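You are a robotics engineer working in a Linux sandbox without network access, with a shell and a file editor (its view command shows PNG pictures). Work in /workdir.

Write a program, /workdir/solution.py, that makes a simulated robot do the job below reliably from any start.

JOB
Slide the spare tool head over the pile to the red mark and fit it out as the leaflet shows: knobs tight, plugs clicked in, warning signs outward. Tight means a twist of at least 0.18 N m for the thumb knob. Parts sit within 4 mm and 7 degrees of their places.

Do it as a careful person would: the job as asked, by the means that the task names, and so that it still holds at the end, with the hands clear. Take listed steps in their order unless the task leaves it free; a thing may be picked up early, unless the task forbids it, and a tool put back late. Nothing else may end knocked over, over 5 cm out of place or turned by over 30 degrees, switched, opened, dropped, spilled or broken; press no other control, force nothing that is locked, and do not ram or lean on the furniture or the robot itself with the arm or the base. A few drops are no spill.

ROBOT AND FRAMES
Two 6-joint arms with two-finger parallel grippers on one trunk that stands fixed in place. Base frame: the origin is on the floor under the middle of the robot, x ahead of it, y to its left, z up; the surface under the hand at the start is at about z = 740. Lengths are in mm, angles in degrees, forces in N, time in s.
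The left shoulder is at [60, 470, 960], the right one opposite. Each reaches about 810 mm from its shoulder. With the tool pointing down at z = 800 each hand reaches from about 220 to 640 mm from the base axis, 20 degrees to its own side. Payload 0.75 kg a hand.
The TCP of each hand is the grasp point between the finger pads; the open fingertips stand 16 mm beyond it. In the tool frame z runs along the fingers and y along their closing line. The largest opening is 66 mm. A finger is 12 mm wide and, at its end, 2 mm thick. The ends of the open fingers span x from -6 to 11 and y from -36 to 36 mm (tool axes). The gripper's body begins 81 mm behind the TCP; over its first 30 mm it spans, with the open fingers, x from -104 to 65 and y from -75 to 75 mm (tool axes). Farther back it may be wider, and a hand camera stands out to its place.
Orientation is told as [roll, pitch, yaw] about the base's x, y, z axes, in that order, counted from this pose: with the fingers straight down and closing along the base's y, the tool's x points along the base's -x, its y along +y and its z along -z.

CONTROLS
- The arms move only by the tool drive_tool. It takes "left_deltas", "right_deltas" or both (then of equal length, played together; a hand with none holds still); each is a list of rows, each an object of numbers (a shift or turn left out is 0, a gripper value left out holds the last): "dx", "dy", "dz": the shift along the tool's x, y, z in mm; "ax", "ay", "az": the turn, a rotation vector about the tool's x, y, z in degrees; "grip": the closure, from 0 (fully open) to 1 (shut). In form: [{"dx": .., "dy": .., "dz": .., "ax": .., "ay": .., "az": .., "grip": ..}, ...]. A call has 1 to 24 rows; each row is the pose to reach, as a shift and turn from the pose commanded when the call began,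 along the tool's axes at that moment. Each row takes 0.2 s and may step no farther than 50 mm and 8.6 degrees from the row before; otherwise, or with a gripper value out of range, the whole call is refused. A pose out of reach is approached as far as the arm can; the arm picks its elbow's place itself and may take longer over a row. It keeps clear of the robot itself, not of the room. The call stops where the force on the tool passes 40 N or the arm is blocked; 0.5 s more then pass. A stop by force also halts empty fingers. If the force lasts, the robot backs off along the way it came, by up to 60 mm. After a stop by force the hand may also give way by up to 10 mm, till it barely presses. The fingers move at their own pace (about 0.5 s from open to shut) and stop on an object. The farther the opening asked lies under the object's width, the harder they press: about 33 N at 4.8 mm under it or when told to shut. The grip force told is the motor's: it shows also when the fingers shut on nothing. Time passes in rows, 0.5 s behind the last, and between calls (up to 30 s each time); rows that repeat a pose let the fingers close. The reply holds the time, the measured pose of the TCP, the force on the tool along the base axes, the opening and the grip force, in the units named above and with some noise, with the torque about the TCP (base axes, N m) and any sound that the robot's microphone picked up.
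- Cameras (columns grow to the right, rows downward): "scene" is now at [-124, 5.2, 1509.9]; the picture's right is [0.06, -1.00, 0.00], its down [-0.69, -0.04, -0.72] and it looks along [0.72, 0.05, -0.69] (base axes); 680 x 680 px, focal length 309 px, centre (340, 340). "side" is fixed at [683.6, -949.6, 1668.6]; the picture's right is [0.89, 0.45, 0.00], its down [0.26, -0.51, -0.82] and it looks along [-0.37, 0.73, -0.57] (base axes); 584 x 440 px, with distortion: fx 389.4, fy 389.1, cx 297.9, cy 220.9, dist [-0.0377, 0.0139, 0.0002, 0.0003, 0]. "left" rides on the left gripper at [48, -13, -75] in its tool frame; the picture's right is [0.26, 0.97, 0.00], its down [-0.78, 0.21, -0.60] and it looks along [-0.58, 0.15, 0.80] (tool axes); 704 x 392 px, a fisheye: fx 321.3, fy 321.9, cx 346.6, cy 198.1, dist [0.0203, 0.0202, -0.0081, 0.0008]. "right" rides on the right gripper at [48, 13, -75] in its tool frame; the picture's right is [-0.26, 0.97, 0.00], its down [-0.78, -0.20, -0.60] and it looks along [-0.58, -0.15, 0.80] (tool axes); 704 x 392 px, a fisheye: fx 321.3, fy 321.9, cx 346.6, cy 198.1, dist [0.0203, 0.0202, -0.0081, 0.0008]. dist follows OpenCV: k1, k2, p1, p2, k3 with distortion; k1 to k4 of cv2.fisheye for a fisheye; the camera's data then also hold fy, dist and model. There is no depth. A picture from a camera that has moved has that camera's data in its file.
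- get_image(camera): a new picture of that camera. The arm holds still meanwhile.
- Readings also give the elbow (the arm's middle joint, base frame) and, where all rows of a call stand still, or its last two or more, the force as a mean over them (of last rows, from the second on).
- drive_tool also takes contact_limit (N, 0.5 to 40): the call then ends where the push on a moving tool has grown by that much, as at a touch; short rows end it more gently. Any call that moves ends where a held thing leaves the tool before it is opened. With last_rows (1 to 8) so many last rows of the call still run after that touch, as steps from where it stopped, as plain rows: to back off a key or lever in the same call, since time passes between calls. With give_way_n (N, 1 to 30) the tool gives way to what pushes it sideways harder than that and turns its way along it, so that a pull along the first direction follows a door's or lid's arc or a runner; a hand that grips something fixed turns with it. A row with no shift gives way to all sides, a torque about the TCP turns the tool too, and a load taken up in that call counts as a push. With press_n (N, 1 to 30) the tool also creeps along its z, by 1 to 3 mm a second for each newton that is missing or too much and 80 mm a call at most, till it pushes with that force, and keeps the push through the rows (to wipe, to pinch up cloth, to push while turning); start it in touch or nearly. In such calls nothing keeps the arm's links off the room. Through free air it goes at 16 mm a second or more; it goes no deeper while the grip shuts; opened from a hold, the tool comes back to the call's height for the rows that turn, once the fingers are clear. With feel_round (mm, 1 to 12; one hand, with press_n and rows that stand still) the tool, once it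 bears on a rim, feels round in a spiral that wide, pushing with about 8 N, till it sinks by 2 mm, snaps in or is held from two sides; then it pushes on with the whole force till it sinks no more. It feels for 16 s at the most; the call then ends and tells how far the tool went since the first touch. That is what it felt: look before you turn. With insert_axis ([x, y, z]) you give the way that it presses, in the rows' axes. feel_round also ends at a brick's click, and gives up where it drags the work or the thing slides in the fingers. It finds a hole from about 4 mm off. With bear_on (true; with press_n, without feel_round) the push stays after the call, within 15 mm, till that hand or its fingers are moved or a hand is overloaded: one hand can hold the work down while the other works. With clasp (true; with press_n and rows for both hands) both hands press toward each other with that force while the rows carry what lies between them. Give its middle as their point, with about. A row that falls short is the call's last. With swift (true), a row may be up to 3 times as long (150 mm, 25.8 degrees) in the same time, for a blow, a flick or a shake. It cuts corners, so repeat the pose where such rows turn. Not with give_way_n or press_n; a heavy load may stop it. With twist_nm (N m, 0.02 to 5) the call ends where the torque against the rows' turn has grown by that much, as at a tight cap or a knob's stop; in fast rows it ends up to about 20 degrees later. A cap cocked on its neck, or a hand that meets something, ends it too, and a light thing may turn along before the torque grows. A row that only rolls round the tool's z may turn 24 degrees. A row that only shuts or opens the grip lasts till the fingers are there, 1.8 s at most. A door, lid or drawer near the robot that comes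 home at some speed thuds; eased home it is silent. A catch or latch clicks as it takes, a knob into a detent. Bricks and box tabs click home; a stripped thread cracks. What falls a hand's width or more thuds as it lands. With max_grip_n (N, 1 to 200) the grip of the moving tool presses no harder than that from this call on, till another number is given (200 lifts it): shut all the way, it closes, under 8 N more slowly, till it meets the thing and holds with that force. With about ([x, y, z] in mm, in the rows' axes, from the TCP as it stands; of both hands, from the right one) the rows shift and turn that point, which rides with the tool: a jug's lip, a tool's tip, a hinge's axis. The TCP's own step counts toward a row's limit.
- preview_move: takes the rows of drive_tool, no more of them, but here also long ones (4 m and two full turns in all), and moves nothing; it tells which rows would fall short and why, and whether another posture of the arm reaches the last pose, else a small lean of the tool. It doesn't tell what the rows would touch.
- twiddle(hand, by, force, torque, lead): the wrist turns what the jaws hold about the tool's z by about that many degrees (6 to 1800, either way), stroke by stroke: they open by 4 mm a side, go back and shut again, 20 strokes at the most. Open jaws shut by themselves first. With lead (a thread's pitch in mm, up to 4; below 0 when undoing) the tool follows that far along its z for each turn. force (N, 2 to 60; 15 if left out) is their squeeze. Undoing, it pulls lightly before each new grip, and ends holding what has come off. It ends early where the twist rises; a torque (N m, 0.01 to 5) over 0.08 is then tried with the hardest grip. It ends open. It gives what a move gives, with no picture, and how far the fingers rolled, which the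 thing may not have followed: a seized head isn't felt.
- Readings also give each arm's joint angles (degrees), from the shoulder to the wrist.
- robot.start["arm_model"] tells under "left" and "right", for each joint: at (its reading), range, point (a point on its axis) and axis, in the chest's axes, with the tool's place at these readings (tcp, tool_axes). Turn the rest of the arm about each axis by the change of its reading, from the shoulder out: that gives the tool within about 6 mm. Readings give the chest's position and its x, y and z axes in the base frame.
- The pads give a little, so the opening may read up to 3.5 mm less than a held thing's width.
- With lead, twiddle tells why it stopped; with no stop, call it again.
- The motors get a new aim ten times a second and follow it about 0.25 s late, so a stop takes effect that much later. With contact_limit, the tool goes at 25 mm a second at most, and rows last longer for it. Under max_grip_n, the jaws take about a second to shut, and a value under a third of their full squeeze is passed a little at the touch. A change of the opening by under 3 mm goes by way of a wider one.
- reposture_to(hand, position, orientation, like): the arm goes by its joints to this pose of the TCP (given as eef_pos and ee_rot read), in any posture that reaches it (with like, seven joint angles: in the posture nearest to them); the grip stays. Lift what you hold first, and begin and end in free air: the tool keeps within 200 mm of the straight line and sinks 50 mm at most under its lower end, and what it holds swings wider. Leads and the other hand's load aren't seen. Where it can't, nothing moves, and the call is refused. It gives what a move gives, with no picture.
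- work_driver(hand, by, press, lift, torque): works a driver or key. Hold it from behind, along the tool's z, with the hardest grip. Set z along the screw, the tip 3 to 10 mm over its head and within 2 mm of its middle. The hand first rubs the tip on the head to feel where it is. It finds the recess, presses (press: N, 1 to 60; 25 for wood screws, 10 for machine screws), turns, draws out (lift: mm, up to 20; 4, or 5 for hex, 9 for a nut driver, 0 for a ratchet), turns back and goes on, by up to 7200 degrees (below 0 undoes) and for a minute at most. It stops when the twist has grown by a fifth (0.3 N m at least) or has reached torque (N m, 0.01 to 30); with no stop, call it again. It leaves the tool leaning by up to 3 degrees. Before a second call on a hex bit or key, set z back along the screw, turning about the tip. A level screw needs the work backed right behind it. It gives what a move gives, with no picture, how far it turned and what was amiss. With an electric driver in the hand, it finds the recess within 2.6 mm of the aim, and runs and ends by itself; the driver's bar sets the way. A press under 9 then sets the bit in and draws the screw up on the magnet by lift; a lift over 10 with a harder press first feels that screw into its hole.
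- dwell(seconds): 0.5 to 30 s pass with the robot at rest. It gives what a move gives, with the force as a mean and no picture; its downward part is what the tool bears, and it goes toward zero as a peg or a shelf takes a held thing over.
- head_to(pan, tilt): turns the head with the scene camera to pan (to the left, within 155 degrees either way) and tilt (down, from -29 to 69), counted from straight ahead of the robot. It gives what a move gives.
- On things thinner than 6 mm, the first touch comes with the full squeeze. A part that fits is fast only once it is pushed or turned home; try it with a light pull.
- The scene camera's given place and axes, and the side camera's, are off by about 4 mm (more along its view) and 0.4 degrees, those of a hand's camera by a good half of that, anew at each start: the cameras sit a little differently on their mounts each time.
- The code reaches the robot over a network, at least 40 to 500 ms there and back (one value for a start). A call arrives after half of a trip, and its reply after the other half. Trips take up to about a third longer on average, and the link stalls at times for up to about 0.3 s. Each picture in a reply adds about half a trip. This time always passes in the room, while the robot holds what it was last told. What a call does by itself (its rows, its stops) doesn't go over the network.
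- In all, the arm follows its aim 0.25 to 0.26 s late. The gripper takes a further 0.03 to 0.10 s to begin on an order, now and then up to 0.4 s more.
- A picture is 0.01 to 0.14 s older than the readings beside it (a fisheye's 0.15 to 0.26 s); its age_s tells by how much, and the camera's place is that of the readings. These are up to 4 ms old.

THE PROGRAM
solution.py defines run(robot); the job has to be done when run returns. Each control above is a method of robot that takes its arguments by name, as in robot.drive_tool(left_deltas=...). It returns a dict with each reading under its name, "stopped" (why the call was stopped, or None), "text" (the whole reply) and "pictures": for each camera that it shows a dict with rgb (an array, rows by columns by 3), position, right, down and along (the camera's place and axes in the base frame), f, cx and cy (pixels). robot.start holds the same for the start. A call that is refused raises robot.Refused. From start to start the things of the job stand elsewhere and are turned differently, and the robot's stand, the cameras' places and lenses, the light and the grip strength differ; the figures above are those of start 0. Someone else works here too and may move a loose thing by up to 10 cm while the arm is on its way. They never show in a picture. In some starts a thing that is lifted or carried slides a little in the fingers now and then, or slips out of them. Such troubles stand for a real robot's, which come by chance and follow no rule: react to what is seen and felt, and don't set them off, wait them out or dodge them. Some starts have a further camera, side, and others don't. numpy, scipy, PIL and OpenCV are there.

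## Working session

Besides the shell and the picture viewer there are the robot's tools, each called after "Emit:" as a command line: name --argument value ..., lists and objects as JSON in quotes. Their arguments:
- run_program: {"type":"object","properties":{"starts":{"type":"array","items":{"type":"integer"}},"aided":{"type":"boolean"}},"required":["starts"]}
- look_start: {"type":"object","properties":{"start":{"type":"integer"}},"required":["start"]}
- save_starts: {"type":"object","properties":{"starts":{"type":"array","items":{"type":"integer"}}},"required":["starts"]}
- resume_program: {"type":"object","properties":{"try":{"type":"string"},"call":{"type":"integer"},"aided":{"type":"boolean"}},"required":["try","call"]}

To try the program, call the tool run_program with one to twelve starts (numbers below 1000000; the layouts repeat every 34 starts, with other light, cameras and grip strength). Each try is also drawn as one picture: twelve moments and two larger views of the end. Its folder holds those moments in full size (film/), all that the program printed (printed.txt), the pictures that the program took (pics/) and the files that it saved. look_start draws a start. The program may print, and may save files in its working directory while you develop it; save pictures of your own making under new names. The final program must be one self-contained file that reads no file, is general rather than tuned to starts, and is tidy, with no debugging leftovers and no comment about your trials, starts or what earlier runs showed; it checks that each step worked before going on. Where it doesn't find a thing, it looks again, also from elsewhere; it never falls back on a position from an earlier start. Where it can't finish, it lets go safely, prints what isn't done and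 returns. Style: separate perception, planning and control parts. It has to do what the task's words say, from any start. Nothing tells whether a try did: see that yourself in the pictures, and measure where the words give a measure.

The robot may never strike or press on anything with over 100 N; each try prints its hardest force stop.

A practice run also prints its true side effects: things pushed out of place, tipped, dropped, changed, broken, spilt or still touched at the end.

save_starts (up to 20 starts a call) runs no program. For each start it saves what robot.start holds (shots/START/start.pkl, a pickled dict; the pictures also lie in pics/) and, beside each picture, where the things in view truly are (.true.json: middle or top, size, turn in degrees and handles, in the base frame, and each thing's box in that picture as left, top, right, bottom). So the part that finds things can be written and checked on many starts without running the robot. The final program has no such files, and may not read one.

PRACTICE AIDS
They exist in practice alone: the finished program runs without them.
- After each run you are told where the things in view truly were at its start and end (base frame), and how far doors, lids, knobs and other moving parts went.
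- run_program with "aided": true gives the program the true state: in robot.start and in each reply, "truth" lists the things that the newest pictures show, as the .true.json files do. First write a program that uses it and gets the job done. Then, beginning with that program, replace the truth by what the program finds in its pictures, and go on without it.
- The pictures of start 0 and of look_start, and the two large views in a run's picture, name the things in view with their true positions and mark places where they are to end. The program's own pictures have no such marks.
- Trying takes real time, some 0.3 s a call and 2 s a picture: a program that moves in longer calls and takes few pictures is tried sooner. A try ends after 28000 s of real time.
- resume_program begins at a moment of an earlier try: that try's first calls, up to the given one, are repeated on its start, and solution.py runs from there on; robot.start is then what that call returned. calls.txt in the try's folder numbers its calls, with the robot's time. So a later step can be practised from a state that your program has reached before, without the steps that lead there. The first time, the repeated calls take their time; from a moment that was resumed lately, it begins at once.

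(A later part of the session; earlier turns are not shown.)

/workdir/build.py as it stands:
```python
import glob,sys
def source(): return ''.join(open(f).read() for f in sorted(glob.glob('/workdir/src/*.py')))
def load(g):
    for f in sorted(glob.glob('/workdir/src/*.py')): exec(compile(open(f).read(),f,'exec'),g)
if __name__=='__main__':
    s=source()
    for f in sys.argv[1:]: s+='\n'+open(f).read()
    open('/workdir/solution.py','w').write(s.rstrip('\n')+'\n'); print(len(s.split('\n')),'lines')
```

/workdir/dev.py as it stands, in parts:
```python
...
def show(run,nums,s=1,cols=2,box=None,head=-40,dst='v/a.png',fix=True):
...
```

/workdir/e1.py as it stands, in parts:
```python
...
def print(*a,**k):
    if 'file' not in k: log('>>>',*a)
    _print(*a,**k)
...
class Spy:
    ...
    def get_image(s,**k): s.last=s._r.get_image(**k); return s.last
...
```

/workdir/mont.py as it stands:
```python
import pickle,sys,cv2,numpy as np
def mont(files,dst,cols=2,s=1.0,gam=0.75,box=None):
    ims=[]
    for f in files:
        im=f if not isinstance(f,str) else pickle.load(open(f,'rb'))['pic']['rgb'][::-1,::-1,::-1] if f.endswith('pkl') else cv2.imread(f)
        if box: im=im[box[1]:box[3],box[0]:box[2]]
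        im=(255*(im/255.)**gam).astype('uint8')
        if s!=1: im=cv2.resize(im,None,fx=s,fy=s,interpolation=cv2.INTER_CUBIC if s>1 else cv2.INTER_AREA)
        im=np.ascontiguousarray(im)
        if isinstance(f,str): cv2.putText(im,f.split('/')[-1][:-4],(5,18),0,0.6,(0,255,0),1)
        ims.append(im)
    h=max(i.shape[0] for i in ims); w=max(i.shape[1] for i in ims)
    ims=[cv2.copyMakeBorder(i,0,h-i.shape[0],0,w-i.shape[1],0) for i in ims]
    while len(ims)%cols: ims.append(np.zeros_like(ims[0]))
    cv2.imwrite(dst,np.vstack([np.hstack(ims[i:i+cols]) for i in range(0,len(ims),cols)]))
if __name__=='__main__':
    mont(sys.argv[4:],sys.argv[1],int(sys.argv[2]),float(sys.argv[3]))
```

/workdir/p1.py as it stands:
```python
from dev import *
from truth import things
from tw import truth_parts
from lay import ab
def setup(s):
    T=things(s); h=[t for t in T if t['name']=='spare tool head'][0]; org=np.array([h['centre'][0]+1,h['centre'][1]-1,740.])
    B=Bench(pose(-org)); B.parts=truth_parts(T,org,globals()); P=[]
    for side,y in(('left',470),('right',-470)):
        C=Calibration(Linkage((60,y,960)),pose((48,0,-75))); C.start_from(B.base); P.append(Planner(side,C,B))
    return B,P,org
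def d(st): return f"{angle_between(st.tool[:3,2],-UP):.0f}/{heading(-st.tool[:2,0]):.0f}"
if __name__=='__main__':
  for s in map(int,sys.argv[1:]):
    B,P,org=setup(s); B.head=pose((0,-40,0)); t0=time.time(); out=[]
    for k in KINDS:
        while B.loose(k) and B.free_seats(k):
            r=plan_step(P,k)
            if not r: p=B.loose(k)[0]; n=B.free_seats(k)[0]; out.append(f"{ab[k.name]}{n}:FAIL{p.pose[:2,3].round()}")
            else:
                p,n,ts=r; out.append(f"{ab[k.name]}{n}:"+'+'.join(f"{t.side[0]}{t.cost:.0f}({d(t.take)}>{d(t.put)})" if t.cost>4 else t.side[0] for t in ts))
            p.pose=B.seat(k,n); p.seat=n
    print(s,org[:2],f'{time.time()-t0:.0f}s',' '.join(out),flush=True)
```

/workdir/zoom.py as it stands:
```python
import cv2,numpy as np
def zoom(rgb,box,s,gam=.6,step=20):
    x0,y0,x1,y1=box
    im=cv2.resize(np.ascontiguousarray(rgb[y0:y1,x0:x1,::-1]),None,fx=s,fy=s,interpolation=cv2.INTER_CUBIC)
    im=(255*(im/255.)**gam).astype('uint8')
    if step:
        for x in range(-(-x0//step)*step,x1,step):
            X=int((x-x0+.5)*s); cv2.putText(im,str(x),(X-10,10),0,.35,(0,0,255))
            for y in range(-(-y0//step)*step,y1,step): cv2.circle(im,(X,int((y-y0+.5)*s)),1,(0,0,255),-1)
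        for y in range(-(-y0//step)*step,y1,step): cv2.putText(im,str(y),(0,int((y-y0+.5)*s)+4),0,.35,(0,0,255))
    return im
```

```bash
cd /workdir && python -c "
from dev import *
show('033_start19',[33,34,35,36,37],fix=False)
show('033_start0',[35,36,37,38,39,40],fix=False,dst='v/b.png')
"; sed -n '/== searched/,$p' runs/033_start0/log.txt | cut -c1-220 | head -90; tail -30 runs/033_start19/calls.txt | cut -c1-200; cat src/22_fixture.py
```

```text
== searched 26 26 107.8 rg[5 -310 0] rg[5 -400 0] sg[76 -356 0] bn[-150 50 0] bn[158 104 0] vv[-137 -38 0] fs[-61 208 0] fs[-32 474 0] ls[128 289 0] ls[269 196 0] tk[182 -320 0] tk[-168 -238 0] ss[-162 -467 0] ss[144 -17
== slide left 20/-30 t 122.6
   HEAD moved -39.8 to -39.8
== ss 0 right 1 g 8 20/103 20/-0 cost 2.9 t 139.9
   [27] pre [-0.5 -0.5 0.1 -0.5 0.1 0.7] 0.81 216 cam (0.59, 314)
   [28] pre [-0.1 -0.3 0.7 -0.4 0.2 0.2] 0.82 264 cam (0.6, 213)
   [29] held [-0.8 0.2 -1.5 0.3 0.4 -0.5] 0.82 230 cam 0.77 w 23.5
   [30] held [0.4 0.1 -0.1 0.1 -0.1 -0.0] 0.73 228 cam 0.82 w 23.5
   settle [0.0 0.0 18.0] [-0.1 -0.0 -0.2]
   settle [0.0 0.0 18.0] [-0.2 0.1 0.2]
   tip to [0.0 0.0 10.0] [-0.5 0.0 9.6] [4.3, 7.6, 2.8]
   [31] held [-0.0 -0.0 0.1 -0.2 -0.1 -0.2] 0.76 221 cam 0.8 w 23.5
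   TRUTH sheet separator [ -84. -118.   67.]
   [32] seated ss [0.8 -0.4 0.9 0.1 -1.6 -6.0] z 35.6 0.77 187 cam 0.77
== square 0 right 1 20/-0 t 180.3
   press 0.0 [-7.1, 0.6, -5.6] [-81.1 -124.3 106.5]
   [33] seated ss [1.9 1.0 1.4 -0.0 -1.6 0.0] z 36.1 0.67 252 cam 0.78
== ss 1 right 3 g 340 70/-23 27/-45 cost 14.4 t 191.2
   [34] pre [-0.8 -1.3 -0.0 0.0 0.3 1.7] 0.76 85 cam None
   [35] pre [3.6 2.6 0.1 0.3 0.5 0.9] 0.79 73 cam None
>>> Trying again: the sheet separator was missed by the fingers.
   TRUTH sheet separator [ 148. -149.   17.]
== searched 3 38 226.5 rg[5 -310 0] rg[5 -400 0] sg[76 -356 0] bn[-150 50 0] bn[158 104 0] vv[-137 -38 0] fs[-61 208 0] fs[-32 474 0] ls[128 289 0] ls[269 196 0] tk[182 -320 0] tk[-168 -238 0] ss[166 -133 -10]L missing [
>>> Not done: 1 x sheet separator not fitted; 2 x thumb knob not fitted; 2 x lifting sucker not fitted; 2 x forwarding sucker not fitted; 1 x vacuum valve not fitted; 2 x blower nozzle not fitted; 1 x sucker guard not fi
real time 198 robot 235.8 MB 321 cpu 44
88 187.7 s drive_tool
89 188.8 s drive_tool
90 189.9 s drive_tool
91 191.6 s drive_tool
92 192.0 s get_image
93 193.7 s drive_tool
94 195.2 s drive_tool
95 197.1 s drive_tool
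96 197.5 s get_image
97 200.1 s drive_tool
98 206.0 s drive_tool
99 207.1 s drive_tool
100 207.5 s get_image
101 209.7 s drive_tool
102 210.2 s get_image
103 211.8 s drive_tool
104 212.8 s drive_tool
105 213.9 s drive_tool
106 215.8 s drive_tool
107 217.1 s drive_tool
108 218.9 s drive_tool
109 220.7 s drive_tool
110 222.3 s drive_tool
111 226.2 s drive_tool
112 226.6 s get_image
113 229.1 s drive_tool
114 229.5 s get_image
115 233.4 s drive_tool
116 233.8 s get_image
117 244.6 s drive_tool


# The fixture, about the table point under the head. The frame and the racks are
# given about the head's first place, with x ahead and y to the left.
TRAVEL = 40.0                   # of the head, toward -y, from its first place to the mark
PLATE_TOP, CARRIAGE_TOP, STUD_TOP = 100.0, 111.9, 115.0
HANDLE = vec(46, 30, 138)


def make_head():
    head = Body(4.0)
    head.box((-70, 15.9), (-140, 140), (86, PLATE_TOP))
    head.box((16, 78.8), (-54.9, 54.9), (86, CARRIAGE_TOP), edges=False)
    head.rectangle((16, 78.8), (-54.9, 54.9), CARRIAGE_TOP).circle(46, -30, CARRIAGE_TOP, 4.3)
    head.lines([(70.3, 4, 114.6), (84.8, 0, 114.6), (70.3, -4, 114.6)], True)
    head.lathe([(7, CARRIAGE_TOP, "steel"), (7, 122.2, "steel"), (10.1, 122.2, "red"), (11.9, 126.3, "red"),
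                (11.9, 147.6, "red"), (8.9, 152.2, "red")], *HANDLE[:2])
    for side in (1, -1):
        for x, y, radius in ((-8, 74, 13.4), (-10, 24, 10.4), (-58, 22, 4.3)):
            head.circle(x, side * y, PLATE_TOP, radius)
        head.rectangle((-20.9, -11.1), (side * 112.1, side * 133.9), PLATE_TOP)
        head.lathe([(2.4, PLATE_TOP, "steel"), (2.4, STUD_TOP, "steel")], -58.1, side * 86)
        clip = [(-36 + x, side * y) for x, y in ((-7.4, 38.2), (-2.8, 38.2), (-2.8, 46.3), (2.8, 46.3),
                                                 (2.8, 38.2), (7.4, 38.2), (7.4, 50.9), (-7.4, 50.9))]
        for a, b in ((0, 2), (3, 5), (7, 3), (2, 6)):
            head.box(*zip(clip[a], clip[b]), (PLATE_TOP, 113.9), edges=False)
        for z in (PLATE_TOP, 113.9):
            head.lines([(*corner, z) for corner in clip], True)
        for corner in clip:
            head.lines([(*corner, PLATE_TOP), (*corner, 113.9)])
    return head


def make_frame():
    frame, middle = Body(9.0), -TRAVEL / 2

    def across(half):
        return middle - half, middle + half

    frame.box((-89.5, 95.5), across(204), (0, 9.8))
    frame.box((-64.9, 50.6), across(170), (9.8, 45.6))
    frame.box((78.3, 100.3), across(198.1), (108, 112.6))
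    for side in (1, -1):
        frame.box((18.8, 99.3), (middle + side * 182.7, middle + side * 197.3), (9.8, 107.2))
    for x in (31, 62):
        frame.box((x - 5, x + 5), across(182), (91, 101), edges=False)
    frame.step = 4.0
    return frame.lines([(99.5, 9 - TRAVEL, 112.8), (83.3, -TRAVEL, 112.8), (99.5, -9 - TRAVEL, 112.8)])


def make_racks():
    racks = Body(9.0)
    racks.box((-20, 100), (-440.2, -270.2), (0, 15.5))
    racks.box((-130.2, 89.4), (230.2, 400.4), (0, 27.7))
    return racks


HEAD, FRAME, RACKS = make_head(), make_frame(), make_racks()

# The leaflet leans back on a prop. Till it has been seen, the hands keep out of all its room.
LEAFLET = Body(9.0).hull(vec(*[(x, y, z) for y in (-210, 210) for x, z in ((0, 0), (132, 265), (136, 0))]))
LEAFLET.lines([(0, -210, 0), (0, 210, 0), (132, 210, 265), (132, -210, 265)], True)
LEAFLET_ROOM = Body(10.0).hull(vec(*[(x, y, z) for y in (-370, 190)
                                     for x, z in ((110, 0), (240, 270), (430, 270), (430, 0))]))

TABLE_XS, TABLE_YS = (-240, 300), (-570, 555)       # the part of the table that is searched

# In the base frame: the robot's trunk, and the table's height.
TRUNK = Body(10.0).box((-200, 125), (-650, 650), (840, 925), edges=False)
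TRUNK.box((-200, 200), (-160, 160), (0, 880), edges=False)
TABLE_TOP = 740.0
```

View /workdir/v/a.png

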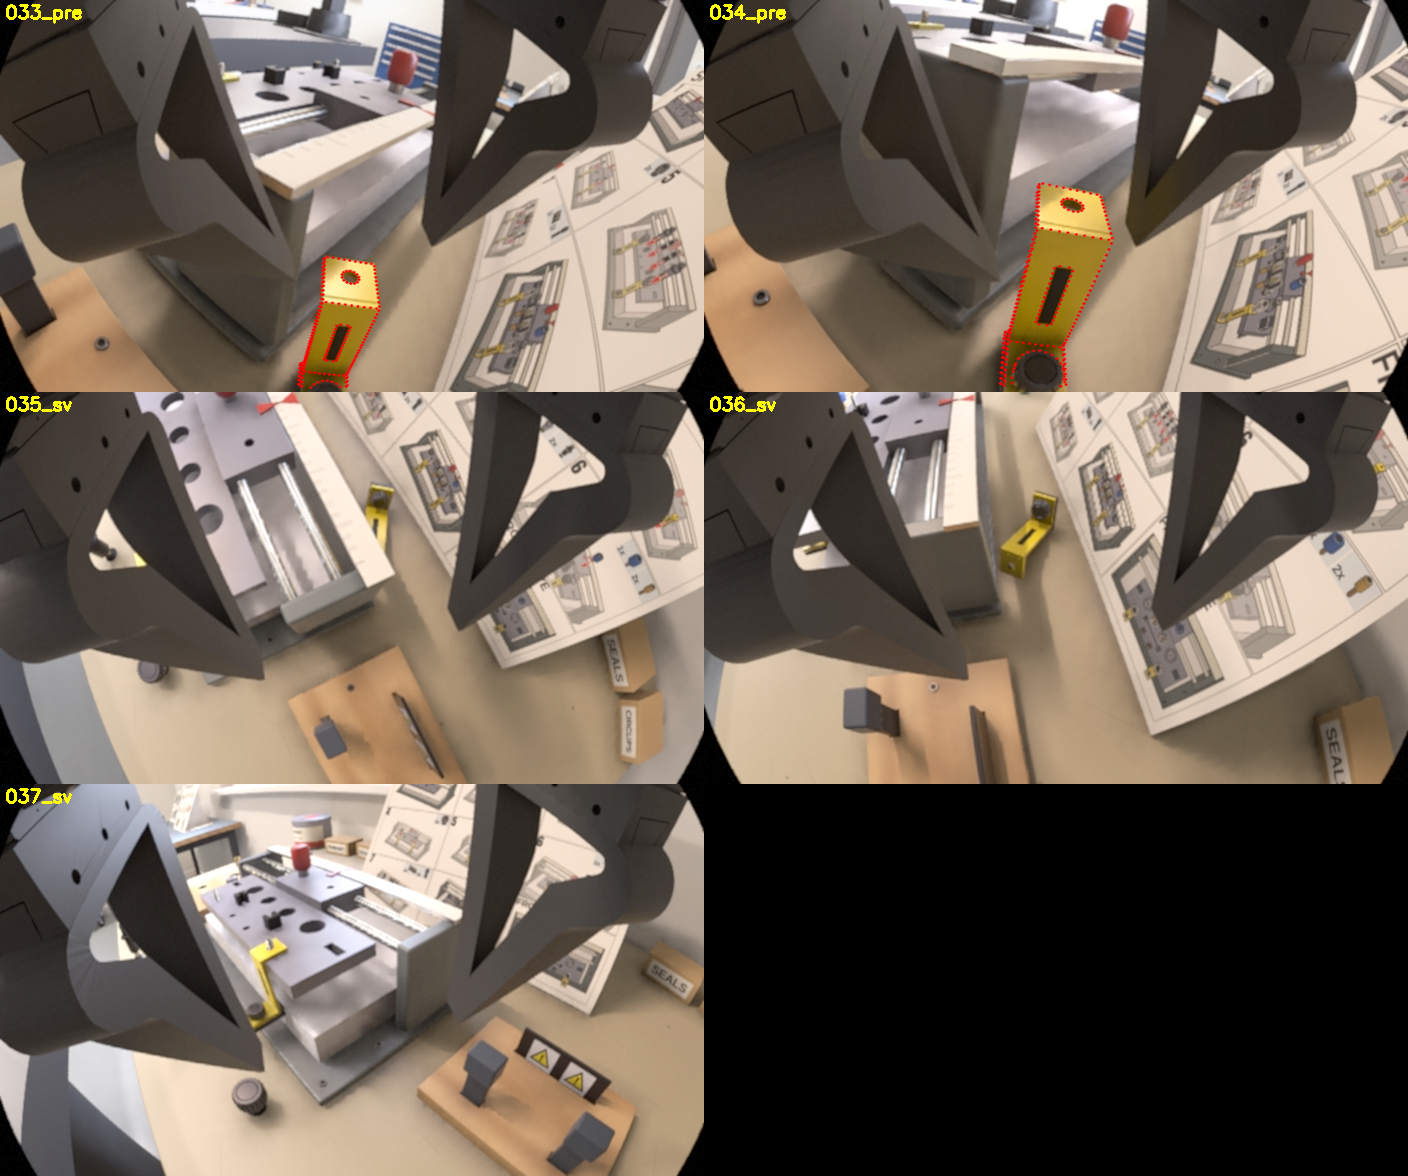

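```bash
cd /workdir && cat src/60_arm.py && cat > solution.py <<'E'
def run(robot):
    s=robot.start
    print({k:s[k] for k in s if k.startswith('right_') or k=='time_s'})
    robot.get_image(camera='right')
E
tail -22 runs/033_start0/calls.txt
```

```text
# =============================================================================
# Control: one arm
# =============================================================================

class Arm:
    """Moves one arm in the fixture's frame, allowing for the sag and play of its joints.

    A joint rests while its aim lies within its play of a certain lead over it, and is
    dragged along beyond that. Within the play it creeps slowly toward the middle.
    """

    SAG = vec(0, 2.65, 0.8, 0, 1.5, 0)                  # degrees per metre of lever
    PLAY, PLAY_BY_LEVER = vec(0.15, 0.1, 0.52, 0.12, 0.28, 0.2), vec(0, 1.8, 0, 0, 0, 0)
    CREEP = vec(0.07, 0.02, 0.11, 0.04, 0.11, 0.07)     # share of the way to the middle, per second
    STIFFNESS = vec(100, 280, 500, 20, 55, 20)          # N m per radian

    def __init__(self, robot, side):
        self.robot, self.side = robot, side
        self.outward = 1 if side == "left" else -1
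        self.linkage = Linkage(vec(*robot.start["chest position"]) + robot.start["arm_model"][side]["point"][1])
        self._note(robot.start)
        camera = View(robot.start["pictures"][side]).read_pose
        mount = pose((47.6, -12.8 * self.outward, -75), self.read_tool[:3, :3].T @ camera[:3, :3])
        self.camera_offset = camera[:3, 3] - apply(self.read_tool, mount[:3, 3])
        self.calibration = Calibration(self.linkage, mount)
        self.command = self.read_tool       # the pose that the robot was last told, in its base frame
        self.bias = np.zeros(6)             # what the last moves added to the joints' leads
        self.drift = np.eye(4)              # what the last picture added to the calibration
        self.adrift = True                  # whether the command is known only roughly, as after a stop
        self.closure = 0.0
        self.clicked = False                # whether a click was heard since this was last reset

    # -- readings ----------------------------------------------------------------

    def _note(self, reading):
        self.reading = reading
        self.joints, self.read_at = self.linkage.joints(self.read_tool), time.process_time()

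    def read(self, name):
        return self.reading[f"{self.side}_{name}"]

    @property
    def read_tool(self):
        axes = Rotation.from_euler("xyz", self.read("ee_rot"), degrees=True).as_matrix() @ DOWNWARD
        return pose(self.read("eef_pos"), axes)

    @property
    def tool(self):
        return self.drift @ self.calibration.tool(self.joints)

    @property
    def width(self):
        return self.read("width")

    @property
    def twist(self):
        """The torque that the hand gives about its own axis, in N m."""
        return -float(self.read("moment") @ self.read_tool[:3, 2])

    def picture(self):
        """A view from the hand's camera, posed by the calibration."""
        view = View(self.robot.get_image(camera=self.side)["pictures"][self.side], self.width)
        flange = shifted(view.read_pose, -self.camera_offset) @ inverse(self.calibration.read_mount)
        self.joints, self.read_at = self.linkage.joints(flange), time.process_time()
        view.pose = self.drift @ self.calibration.camera(self.joints)
        view.mount = self.calibration.seen_mount
        return view

    # -- the joints' sag and play ------------------------------------------------

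    def _slack(self, joints, force=0 * UP):
        """How far each joint's aim leads it at rest under a force, and its play about that."""
        levers = self.linkage.jacobian(joints)[:3] * np.degrees(0.001)
        give = np.degrees(force @ levers / self.STIFFNESS)
        return self.SAG * levers[2] + give, self.PLAY - self.PLAY_BY_LEVER * levers[2]

    def _aim(self, joints, sense=0.0, force=0 * UP):
        """The command under which the joints, moving in this sense, come to rest here."""
        lead, play = self._slack(joints, force)
        return self.linkage.tool(joints + lead + play * sense)

    def _learn_bias(self, before, commands):
        """A joint that the last row dragged along shows where the edge of its play is."""
        lead, play = self._slack(self.joints)
        middles = self.linkage.joints(np.array(commands)) - lead - self.bias
        for middle in middles:
            before = before.clip(middle - play, middle + play)
        miss, strain = before - self.joints, middles[-1] - self.joints
        if np.abs(miss).max() < 1.0:
            gain = 0.2 * miss * (np.abs(middles[-1] - before) > 0.99 * play)
            self.bias = (self.bias + gain.clip(strain - play, strain + play)).clip(-0.5, 0.5)

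    def _joints_for(self, tools):
        return self.calibration.joints(inverse(self.drift) @ np.array(tools))

    # -- commands ----------------------------------------------------------------

    def drive(self, aims, **options):
        """Run through the commands, a row or more for each. False if the robot stopped short."""
        poses, last, before = [], self.command, self.joints
        longest = 3 if options.get("swift") else 1
        for aim in aims:
            step = twist_between(last, aim)
            count = 1 + int(max(norm(step[:3]) / 49, norm(step[3:]) / 8.5) / longest)
            poses += [blend(last, aim, (i + 1) / count) for i in range(count)]
            last = aim
        while poses:
            count = 8 if longest > 1 and norm(twist_between(self.command, poses[:8][-1])[3:]) > 100 else 24
            steps = [inverse(self.command) @ p for p in poses[:count]]
            rows = [dict(zip(("dx", "dy", "dz", "ax", "ay", "az", "grip"),
                             map(float, np.r_[step[:3, 3], turn_vector(step), self.closure])))
                    for step in steps]
            self._note(self.robot.drive_tool(**{f"{self.side}_deltas": rows}, **options))
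            self.clicked |= any(line.startswith("heard") and ("snap" in line or "click" in line)
                                for line in self.reading["text"].splitlines())
            if self.reading["stopped"] or "out of reach" in self.reading["text"]:
                self.command, self.adrift = self.read_tool, True
                return False
            self.command, poses = poses[:count][-1], poses[count:]
        self._learn_bias(before, aims)
        return True

    def anchor(self, tool):
        """Go to a pose by the joints; from then on the command is known."""
        self.command, self.adrift = self._aim(self._joints_for(tool)), False
        angles = Rotation.from_matrix(self.command[:3, :3] @ DOWNWARD).as_euler("xyz", degrees=True)
        try:
            self._note(self.robot.reposture_to(hand=self.side, position=self.command[:3, 3].tolist(),
                                               orientation=angles.tolist(), like=self.read("joint angles")))
        except self.robot.Refused:
            self.command, self.adrift = self.read_tool, True

    def travel(self, tools, force=0 * UP, swift=False, pace=45.0):
        """Pass through the poses, joint by joint, bearing down with a force."""
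        aims, last = [], self.joints
        for joints in self._joints_for(tools):
            change = joints - last
            sweep = self.linkage.jacobian(last + change / 2) @ change
            count = 1 + int(max(norm(sweep[:3]) / pace, norm(sweep[3:]) / (22 if swift else 8.3)))
            sense = (change / 0.1).clip(-1, 1)
            aims += [self._aim(last + change * (i + 1) / count, sense, force) for i in range(count)]
            last = joints
        return self.drive(aims + aims[-1:], swift=swift)

    def line(self, goal, pace=12.0):
        """Go to a pose in a straight line."""
        start = self.tool
        count = 1 + int(norm(goal[:3, 3] - start[:3, 3]) / pace)
        return self.travel([blend(start, goal, (i + 1) / count) for i in range(count)])

    def glide(self, shift, point=PINCH, pace=8.0):
        """Shift a point of the tool in a straight line, and leave the commanded turn as it is.

        This is the arm's steadiest motion. The rows are found by trying them on the
        model of the joints.
        """
        command, joints, start = self.command, self.joints, apply(self.tool, point)
        lead, play = self._slack(joints)
        strain = self.linkage.joints(command) - lead - self.bias - joints
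        joints = joints + strain.clip(-play, play) * self.CREEP * min(4.0, time.process_time() - self.read_at + 0.4)
        swing, heeded = self.linkage.jacobian(joints)[:3, 0], np.eye(3)
        if abs(shift @ unit(swing)) < 0.35:     # the waist is left in the middle of its play
            command, heeded = shifted(command, -strain[0] * swing), heeded - np.outer(unit(swing), unit(swing))
        aims, count = [], 1 + int(norm(shift) / pace)
        for i in range(count):
            for _ in range(60):
                middle = self.linkage.joints(command) - lead - self.bias
                rest = (joints + (middle - joints) * self.CREEP / count).clip(middle - play, middle + play)
                reached = apply(self.drift @ self.calibration.tool(rest), point)
                miss = heeded @ (start + shift * (i + 1) / count - reached)
                if norm(miss) < 0.08 or self.linkage.stretch(command) > self.linkage.FULL_STRETCH:
                    break
                command = shifted(command, 0.45 * miss @ self.calibration.stand[:3, :3])
            aims.append(command)
            joints = rest
        if not self.drive(aims):
            raise Trouble(f"the {self.side} hand was stopped")

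    def settle(self, goal, point, slack, tries=3):
        """Glide till a point of the tool is within slack (along x, y and z) of the goal."""
        for _ in range(tries):
            miss = goal - apply(self.tool, point)
            if norm(miss / slack) <= 1:
                return
            self.glide(miss, point)

    def press(self, force, rows=3):
        """Bear on what the tool touches with about this force; 0 takes all strain off the joints."""
        sense = np.sign(force @ self.linkage.jacobian(self.joints)[:3])
        aim = self._aim(self.joints, sense, force)
        return self.drive([blend(self.command, aim, min(1.0, (i + 1) / 2)) for i in range(rows)])

    def set_opening(self, width, squeeze=None):
        """Open or shut the fingers where the hand stands."""
        closure, self.closure = self.closure, float(np.clip(1 - width / OPENING, 0, 1))
        if closure == self.closure:
            return
        options = {"max_grip_n": squeeze} if squeeze else {}
        self.drive([self.command] * 2, **options)
102 191.2 s drive_tool
103 191.3 s get_image
104 197.3 s drive_tool
105 201.6 s drive_tool
106 201.8 s get_image
107 203.6 s drive_tool
108 203.8 s get_image
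109 205.2 s drive_tool
110 206.5 s drive_tool
111 207.7 s drive_tool
112 209.0 s drive_tool
113 210.1 s drive_tool
114 211.3 s drive_tool
115 213.0 s drive_tool
116 214.2 s drive_tool
117 218.8 s drive_tool
118 219.0 s get_image
119 222.1 s drive_tool
120 222.2 s get_image
121 226.5 s drive_tool
122 226.6 s get_image
123 235.8 s drive_tool
```

Emit:
resume_program --try "033_start19" --call 106 --aided true

```text
start 19: the program ran to its end; ended at 217 s after 1 calls; force stops 0; side effects: none; picture: runs/034_start19/film.png
truly, at the start (base frame, mm): lifting sucker middle [335.0, -117.0, 777.0], turned 171.0 degrees; forwarding sucker middle [501.0, 128.0, 777.0], turned -165.0 degrees; sheet separator middle [621.0, -290.0, 774.0], turned 33.0 degrees; rear guide middle [495.0, -390.0, 777.0], turned -90.0 degrees; lifting sucker middle [291.0, 129.0, 777.0], turned -151.0 degrees; forwarding sucker middle [667.0, 134.0, 777.0], turned 47.0 degrees; sheet separator middle [368.0, -393.0, 774.0], turned -172.0 degrees; rear guide middle [495.0, -480.0, 777.0], turned -90.0 degrees; sucker guard middle [565.0, -435.0, 764.0], turned -90.0 degrees; blower nozzle middle [591.0, 368.0, 763.0], turned 117.0 degrees; thumb knob middle [354.0, -267.0, 754.0], turned 179.0 degrees; blower nozzle middle [281.0, 322.0, 763.0], turned 96.0 degrees; thumb knob middle [457.0, -606.0, 754.0], turned 148.0 degrees; vacuum valve middle [290.0, 230.0, 761.0], turned 141.0 degrees; spare tool head middle [489.0, -79.0, 836.0], slid to 0.0 (shut 0.0, open 40.0)
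truly, at the end (base frame, mm): lifting sucker middle [335.0, -117.0, 777.0], turned 171.0 degrees; forwarding sucker middle [501.0, 128.0, 777.0], turned -165.0 degrees; sheet separator middle [626.0, -230.0, 758.0], turned 145.0 degrees; rear guide middle [495.0, -390.0, 777.0], turned -90.0 degrees; lifting sucker middle [291.0, 129.0, 777.0], turned -151.0 degrees; forwarding sucker middle [667.0, 134.0, 777.0], turned 47.0 degrees; sheet separator middle [415.0, -205.0, 809.0], turned -90.0 degrees; rear guide middle [495.0, -480.0, 777.0], turned -90.0 degrees; sucker guard middle [565.0, -435.0, 764.0], turned -90.0 degrees; blower nozzle middle [591.0, 368.0, 763.0], turned 117.0 degrees; thumb knob middle [354.0, -267.0, 754.0], turned 179.0 degrees; blower nozzle middle [281.0, 322.0, 763.0], turned 96.0 degrees; thumb knob middle [457.0, -606.0, 754.0], turned 148.0 degrees; vacuum valve middle [290.0, 230.0, 761.0], turned 141.0 degrees; leaflet middle [772.0, -216.0, 873.0], turned -87.0 degrees; spare tool head middle [489.0, -119.0, 836.0], slid to 39.9 (shut 0.0, open 40.0)
truly, parts that move: spare tool head slides from 0 (shut) to 40 (open) mm: 0 at the start, 0 to 39.9 on the way, 39.9 at the end
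{'time_s': 215.8, 'right_eef_pos': [621.9, -294.5, 822.4], 'right_ee_rot': [-23.8, -17.9, 143.5], 'right_wrist_force': [3.9, 0.6, 2.8], 'right_mean force': [-10.8, -1.38, 2.35], 'right_moment': [-0.09, 0.35, 0.2], 'right_width': 0.0, 'right_finger_force': 24.6, 'right_joint angles': [7.9, 54.2, 0.0, 53.5, 31.0, 70.0, -142.1], 'right_elbow': [334.9, -432.0, 1087.1]}
```

```bash
cd /workdir && cat src/20_models.py src/30_bench.py src/15_linkage.py; cat h1.py p2.py
```

```text
# =============================================================================
# Models: the hand, the fixture and the parts
# =============================================================================

SIDES = ("left", "right")
OPENING = 66.0
PINCH = vec(2.5, 0, 6)          # the middle of the pads, in the tool's frame


def make_finger():
    """The finger on the tool's +y side, at an opening of 0."""
    finger = Body(3.0)
    finger.hull(vec((7.7, 0.3, 15.6), (-2, 0.2, 15.2), (7.5, 1.2, 15.6), (-2, 1.2, 15.2),
                    (19, 5.8, -40), (19.2, 24.3, -40), (-27, 7, -52), (-23, 25, -42),
                    (19, 8, -60), (19, 26, -60), (-22, 8, -60), (-22, 26, -60)))
    finger.hull(vec(*[(x, y, z) for x, z in ((18, -39), (25, -45), (27.3, -51), (25, -57), (18, -61))
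                      for y in (1.7 - 0.103 * z, 26.2)]))
    finger.box((-21, 19), (8, 26.2), (-82, -60), edges=False)
    finger.lines([(19, 5.8, -39.7), (7.7, 0.3, 15.6), (-2, 0.2, 15.0), (-25.5, 6.7, -48.5)])
    finger.lines([(7.5, 1.1, 15.8), (19.2, 24.3, -40)])
    return finger


def make_palm():
    """The left gripper's body with its two cameras; the right one is its mirror image."""
    palm = Body(10.0)
    palm.hull(vec(*[(x, side * y, z) for x, y in ((21, 75), (-27, 75), (-37, 20))
                    for side in (1, -1) for z in (-101, -80)]))
    palm.hull(vec(*[(x, y, z) for x, z in ((20, -100), (42, -79), (55, -69), (65, -83), (52, -94))
                    for y in (-25, -4)]))
    palm.hull(vec(*[(x, y, z) for x, z in ((-30, -112), (-64, -117), (-103, -101), (-112, -123),
                                           (-70, -143), (-30, -130)) for y in (-22, 22)]))
    palm.box((-32, 20), (-22, 22), (-150, -101)).box((-26, 26), (-27, 27), (-215, -150))
    return palm


FINGER = make_finger()
FINGER_SKIN = FINGER.skin(6.0)
PALM_SKINS = {"left": make_palm().skin(11.0)}
PALM_SKINS["right"] = PALM_SKINS["left"] * (1, -1, 1)


def fingers_at(tool, width):
    """Both fingers as (body, pose); the second one is the mirror image of the first."""
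    return [(FINGER, tool @ pose((0, side * width / 2, 0), np.diag([1, side, 1]))) for side in (1, -1)]


def finger_skins(width):
    return np.vstack([apply(where, FINGER_SKIN) for _, where in fingers_at(np.eye(4), width)])


class Part:
    """One part, with the best belief of its pose."""

    def __init__(self, kind, where):
        self.kind, self.pose = kind, where
        self.seat = None            # the number of its place, once it is fitted
        self.fast = False           # whether it has clicked in, or been turned tight
        self.mishaps = {side: np.zeros(len(kind.grasps)) for side in SIDES}     # by hand and grasp

    @property
    def thing(self):
        return self.kind.body, self.pose

    @property
    def middle(self):
        return apply(self.pose, self.kind.middle)

    @property
    def upright(self):
        return bool(self.pose[2, 2] > 0.97)

    @property
    def shows_yaw(self):
        return bool(not self.kind.round or abs(self.pose[2, 2]) < 0.97)


class Bench:
    """What is known of the work, in the fixture's frame. A thing is a (body, pose)."""

    def __init__(self, base):
        self.base = base            # the robot's base
        self.head = np.eye(4)
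        self.leaflet = LEAFLET_ROOM, np.eye(4)
        self.parts = []

    def fixture(self):
        return [(HEAD, self.head), (FRAME, np.eye(4)), (RACKS, np.eye(4))]

    def part_things(self, *but):
        return [part.thing for part in self.parts if part not in but]

    def things(self, *but):
        return self.fixture() + self.part_things(*but)

    def grounded(self, points):
        """The points, moved onto what a loose part can rest on there: the table, the racks and the like."""
        points = points * (1, 1, 0)
        for body, where in self.fixture():
            for corners in body.hull_corners[:2]:
                low, high = apply(where, [corners.min(0), corners.max(0)])
                points[((points > low) & (points < high))[..., :2].all(-1) & (points[..., 2] < high[2]), 2] = high[2]
        return points

    def settled(self, kind, where, steepest):
        """The pose, lowered and tilted by up to some angle, at which a part rests on the ground."""
        skin, ahead = apply(where, kind.skin), heading(where[:3, 2])
        centre = skin.mean(0)
        tilts = [0 * UP]
        if np.ptp(self.grounded(skin)[:, 2]) > 0:
            tilts += [angle * rot_z(ahead + aside)[:, 0]
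                      for angle in range(5, steepest + 1, 5) for aside in range(0, 360, 45)]
        points = (skin - centre) @ Rotation.from_rotvec(tilts, degrees=True).as_matrix().swapaxes(1, 2) + centre
        lifts = (self.grounded(points) - points)[..., 2].max(1)
        least = (lifts + 0.03 * np.linalg.norm(tilts, axis=1)).argmin()
        return nudged(where, np.r_[lifts[least] * UP, tilts[least]], centre)

    def ground(self, spacing):
        x, y = np.meshgrid(np.arange(*TABLE_XS, spacing), np.arange(*TABLE_YS, spacing), indexing="ij")
        return self.grounded(np.stack([x, y, 0.0 * x], -1))

    def move_head(self, distance):
        """The head has moved along its rails, and the fitted parts with it."""
        self.head = shifted(self.head, (0, distance, 0))
        for part in self.parts:
            if part.seat is not None:
                part.pose = shifted(part.pose, (0, distance, 0))

    @property
    def head_miss(self):
        """What the head has to move along y to stand at the mark."""
        return -TRAVEL - self.head[1, 3]

    def seat(self, kind, number):
        return self.head @ kind.seats[number]

    def loose(self, kind):
        return [part for part in self.parts if part.kind is kind and part.seat is None]

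    def missing(self, kind):
        return len(kind.seats) - sum(part.kind is kind for part in self.parts)

    def free_seats(self, kind):
        taken = [part.seat for part in self.parts if part.kind is kind]
        return [number for number in range(len(kind.seats)) if number not in taken]


DOWNWARD = np.diag([-1.0, 1.0, -1.0])       # the tool's axes at roll, pitch and yaw 0


def leaning(azimuth, lean):
    """Tool axes with the fingers pointing down and, by lean, toward an azimuth."""
    return rot_z(azimuth) @ rot_y(-lean) @ DOWNWARD


class Linkage:
    """One arm's joints: waist, shoulder, elbow, forearm roll, wrist pitch, wrist roll."""

    UPPER, FORE, HAND = vec(59.55, 0, 300), 300.0, 199.8
    AXES = np.eye(3)[[2, 1, 1, 2, 1, 2]]
    FULL_STRETCH = 605.4    # from the shoulder to the wrist
    STRETCH = 602.0         # the most that is planned for

    def __init__(self, shoulder):
        self.shoulder = np.array(shoulder, float)

    def frames(self, joints):
        """The frame of each joint, and last that of the tool."""
        links = [0 * UP, self.UPPER, 0 * UP, self.FORE * UP, 0 * UP, self.HAND * UP]
        chain = [pose(self.shoulder)]
        for axis, angle, link in zip(self.AXES, joints, links):
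            chain.append(chain[-1] @ pose(rotation=turn(axis * angle)) @ pose(link))
        return chain

    def tool(self, joints):
        return self.frames(joints)[-1]

    def jacobian(self, joints):
        """Twist of the tool per degree of each joint."""
        *frames, tool = self.frames(joints)
        axes = np.array([f[:3, :3] @ axis for f, axis in zip(frames, self.AXES)])
        levers = tool[:3, 3] - np.array([f[:3, 3] for f in frames])
        return np.c_[np.radians(np.cross(axes, levers)), axes].T

    def wrist(self, tools):
        """The wrist's place as seen from the shoulder; takes stacks of poses too."""
        return tools[..., :3, 3] - self.HAND * tools[..., :3, 2] - self.shoulder

    def stretch(self, tools):
        return np.linalg.norm(self.wrist(tools), axis=-1)

    def joints(self, tools):
        """Joint angles, elbow up, for a pose or a stack of poses."""
        x, y, z = np.moveaxis(self.wrist(tools), -1, 0)
        a, b, c = norm(self.UPPER), self.FORE, self.stretch(tools)
        crank = np.arctan2(self.UPPER[0], self.UPPER[2])
        waist = np.arctan2(y, x)
        rise = np.arccos(np.clip((a * a + c * c - b * b) / (2 * a * c), -1, 1))
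        shoulder = np.arctan2(np.hypot(x, y), z) - rise - crank
        elbow = np.arccos(np.clip((c * c - a * a - b * b) / (2 * a * b), -1, 1)) + crank
        forearm = Rotation.from_euler("ZY", np.stack([waist, shoulder + elbow], -1)).as_matrix()
        m = np.swapaxes(forearm, -1, -2) @ tools[..., :3, :3]
        return np.degrees(np.stack([
            waist, shoulder, elbow, np.arctan2(m[..., 1, 2], m[..., 0, 2]),
            np.arccos(m[..., 2, 2].clip(-1, 1)), np.arctan2(m[..., 2, 1], -m[..., 2, 0])], -1))

    def strain(self, tools, most=1.0):
        """How awkward the poses are: 0 when easy, inf out of reach or near a joint's end."""
        _, shoulder, elbow, *wrist = np.moveaxis(self.joints(tools), -1, 0)
        roll, pitch, spin = np.abs(wrist)
        stretch = (self.stretch(tools) - 545) / (self.STRETCH - 545)
        loads = np.array([stretch, stretch, stretch, (shoulder - 55) / 13, (elbow - 135) / 17, (roll - 50) / 55,
                          (32 - pitch) / 18, (pitch - 105) / 17, (spin - 110) / 58])
        return np.where(loads.max(0) <= most, (loads.clip(0) ** 2).sum(0) + (roll + spin) / 200, np.inf)

    def pulled_in(self, tool, spare):
        """The pose, drawn level toward the shoulder as far as the reach demands."""
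        wrist = self.wrist(tool)
        room = np.sqrt((self.STRETCH - spare) ** 2 - wrist[2] ** 2)
        level = wrist * (1, 1, 0)
        return shifted(tool, -unit(level) * max(0.0, norm(level) - room))
from p1 import *
from scipy.optimize import minimize
HARD={0:[('ss',144,-178),('bn',158,105)],1:[('ls',200,188)],2:[('fs',125,159)],4:[('fs',119,69)],7:[('ss',124,-145),('tk',159,-215),('fs',156,144)],11:[('bn',140,99)],12:[('fs',123,39),('vv',150,192)],14:[('bn',129,125)],16:[('ss',13,-234)],17:[('ss',159,-310)],19:[('ss',122,-196)]}
LF=pickle.load(open('/workdir/leaflets.pkl','rb'))
def true_leaflet(s,org): return LF.get(s,pose((195,-100,0),rot_z(-3)))
def scene(s,a,x,y):
    B,P,org=setup(s); B.head=pose((0,-40,0)); B.leaflet=LEAFLET,true_leaflet(s,org)
    p=min((p for p in B.parts if ab[p.kind.name]==a),key=lambda p:norm(p.pose[:2,3]-(x,y)))
    for step in STEPS:
        if p.kind in step: break
        for k in step:
            for q in B.loose(k): n=B.free_seats(k)[0]; q.pose=B.seat(k,n); q.seat=n
    return B,P,org,p
if __name__=='__main__':
  for s,L in HARD.items():
    for a,x,y in L:
        B,P,org,p=scene(s,a,x,y)
        print(s,a,org[:2],p.pose[:3,3],'yaw',round(heading(p.pose[:3,0])),'D',[round(norm((p.middle-q.calibration.shoulder)[:2])) for q in P],'az',[round(heading(p.middle-q.calibration.shoulder)) for q in P],'leaflet',B.leaflet[1][:2,3],round(heading(B.leaflet[1][:3,0])))
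from h1 import *
def dd(t,p):
    sk=norm(twist_between(t.take.tool, min((p.pose@S@p.kind.grasps[t.grasp] for S in p.kind.symmetries),key=lambda T:norm(twist_between(T,t.take.tool)[3:])))[3:]) if p else 0
    return f"{t.side[0]}{t.cost:.0f}(g{t.grasp//16},{d(t.take)}s{sk:.0f}o{t.take.opening-t.kindw:.0f}>{d(t.put)})"
if __name__=='__main__':
 for s in map(int,sys.argv[1:]):
  for a,x,y in HARD[s]:
    B,P,org,p=scene(s,a,x,y); t0=time.time(); D=Delivery(P,p); out=[]
    for n in B.free_seats(p.kind):
        ts,c=D.plan(n)
        if c==np.inf: out.append('FAIL'); continue
        pl=P[ts[0].side=='right']; t=ts[0]; th=B.things(p); hold=centred(inverse(t.take.tool)@p.pose,p.kind,t.grasp)
        try:
            w=pl.route(shifted(t.take.tool,LIFT*UP),shifted(t.put.tool,(p.kind.entry+11 if len(ts)==1 else 12)*UP),t.take.width,th,apply(hold,p.kind.skin)); r='z'+'/'.join(f'{T[2,3]:.0f}' for T in w)
        except Trouble: r='NOROUTE'
        out.append('+'.join(f'{t.side[0]}{t.cost:.0f}(g{t.grasp},{d(t.take)}w{t.take.width:.0f}o{t.take.opening:.0f}>{d(t.put)})' for t in ts)+f' room{np.round(pl.room(t.take.tool,t.take.opening,th))} '+r)
    print(s,a,f'{time.time()-t0:.0f}s',' | '.join(out),flush=True)
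```

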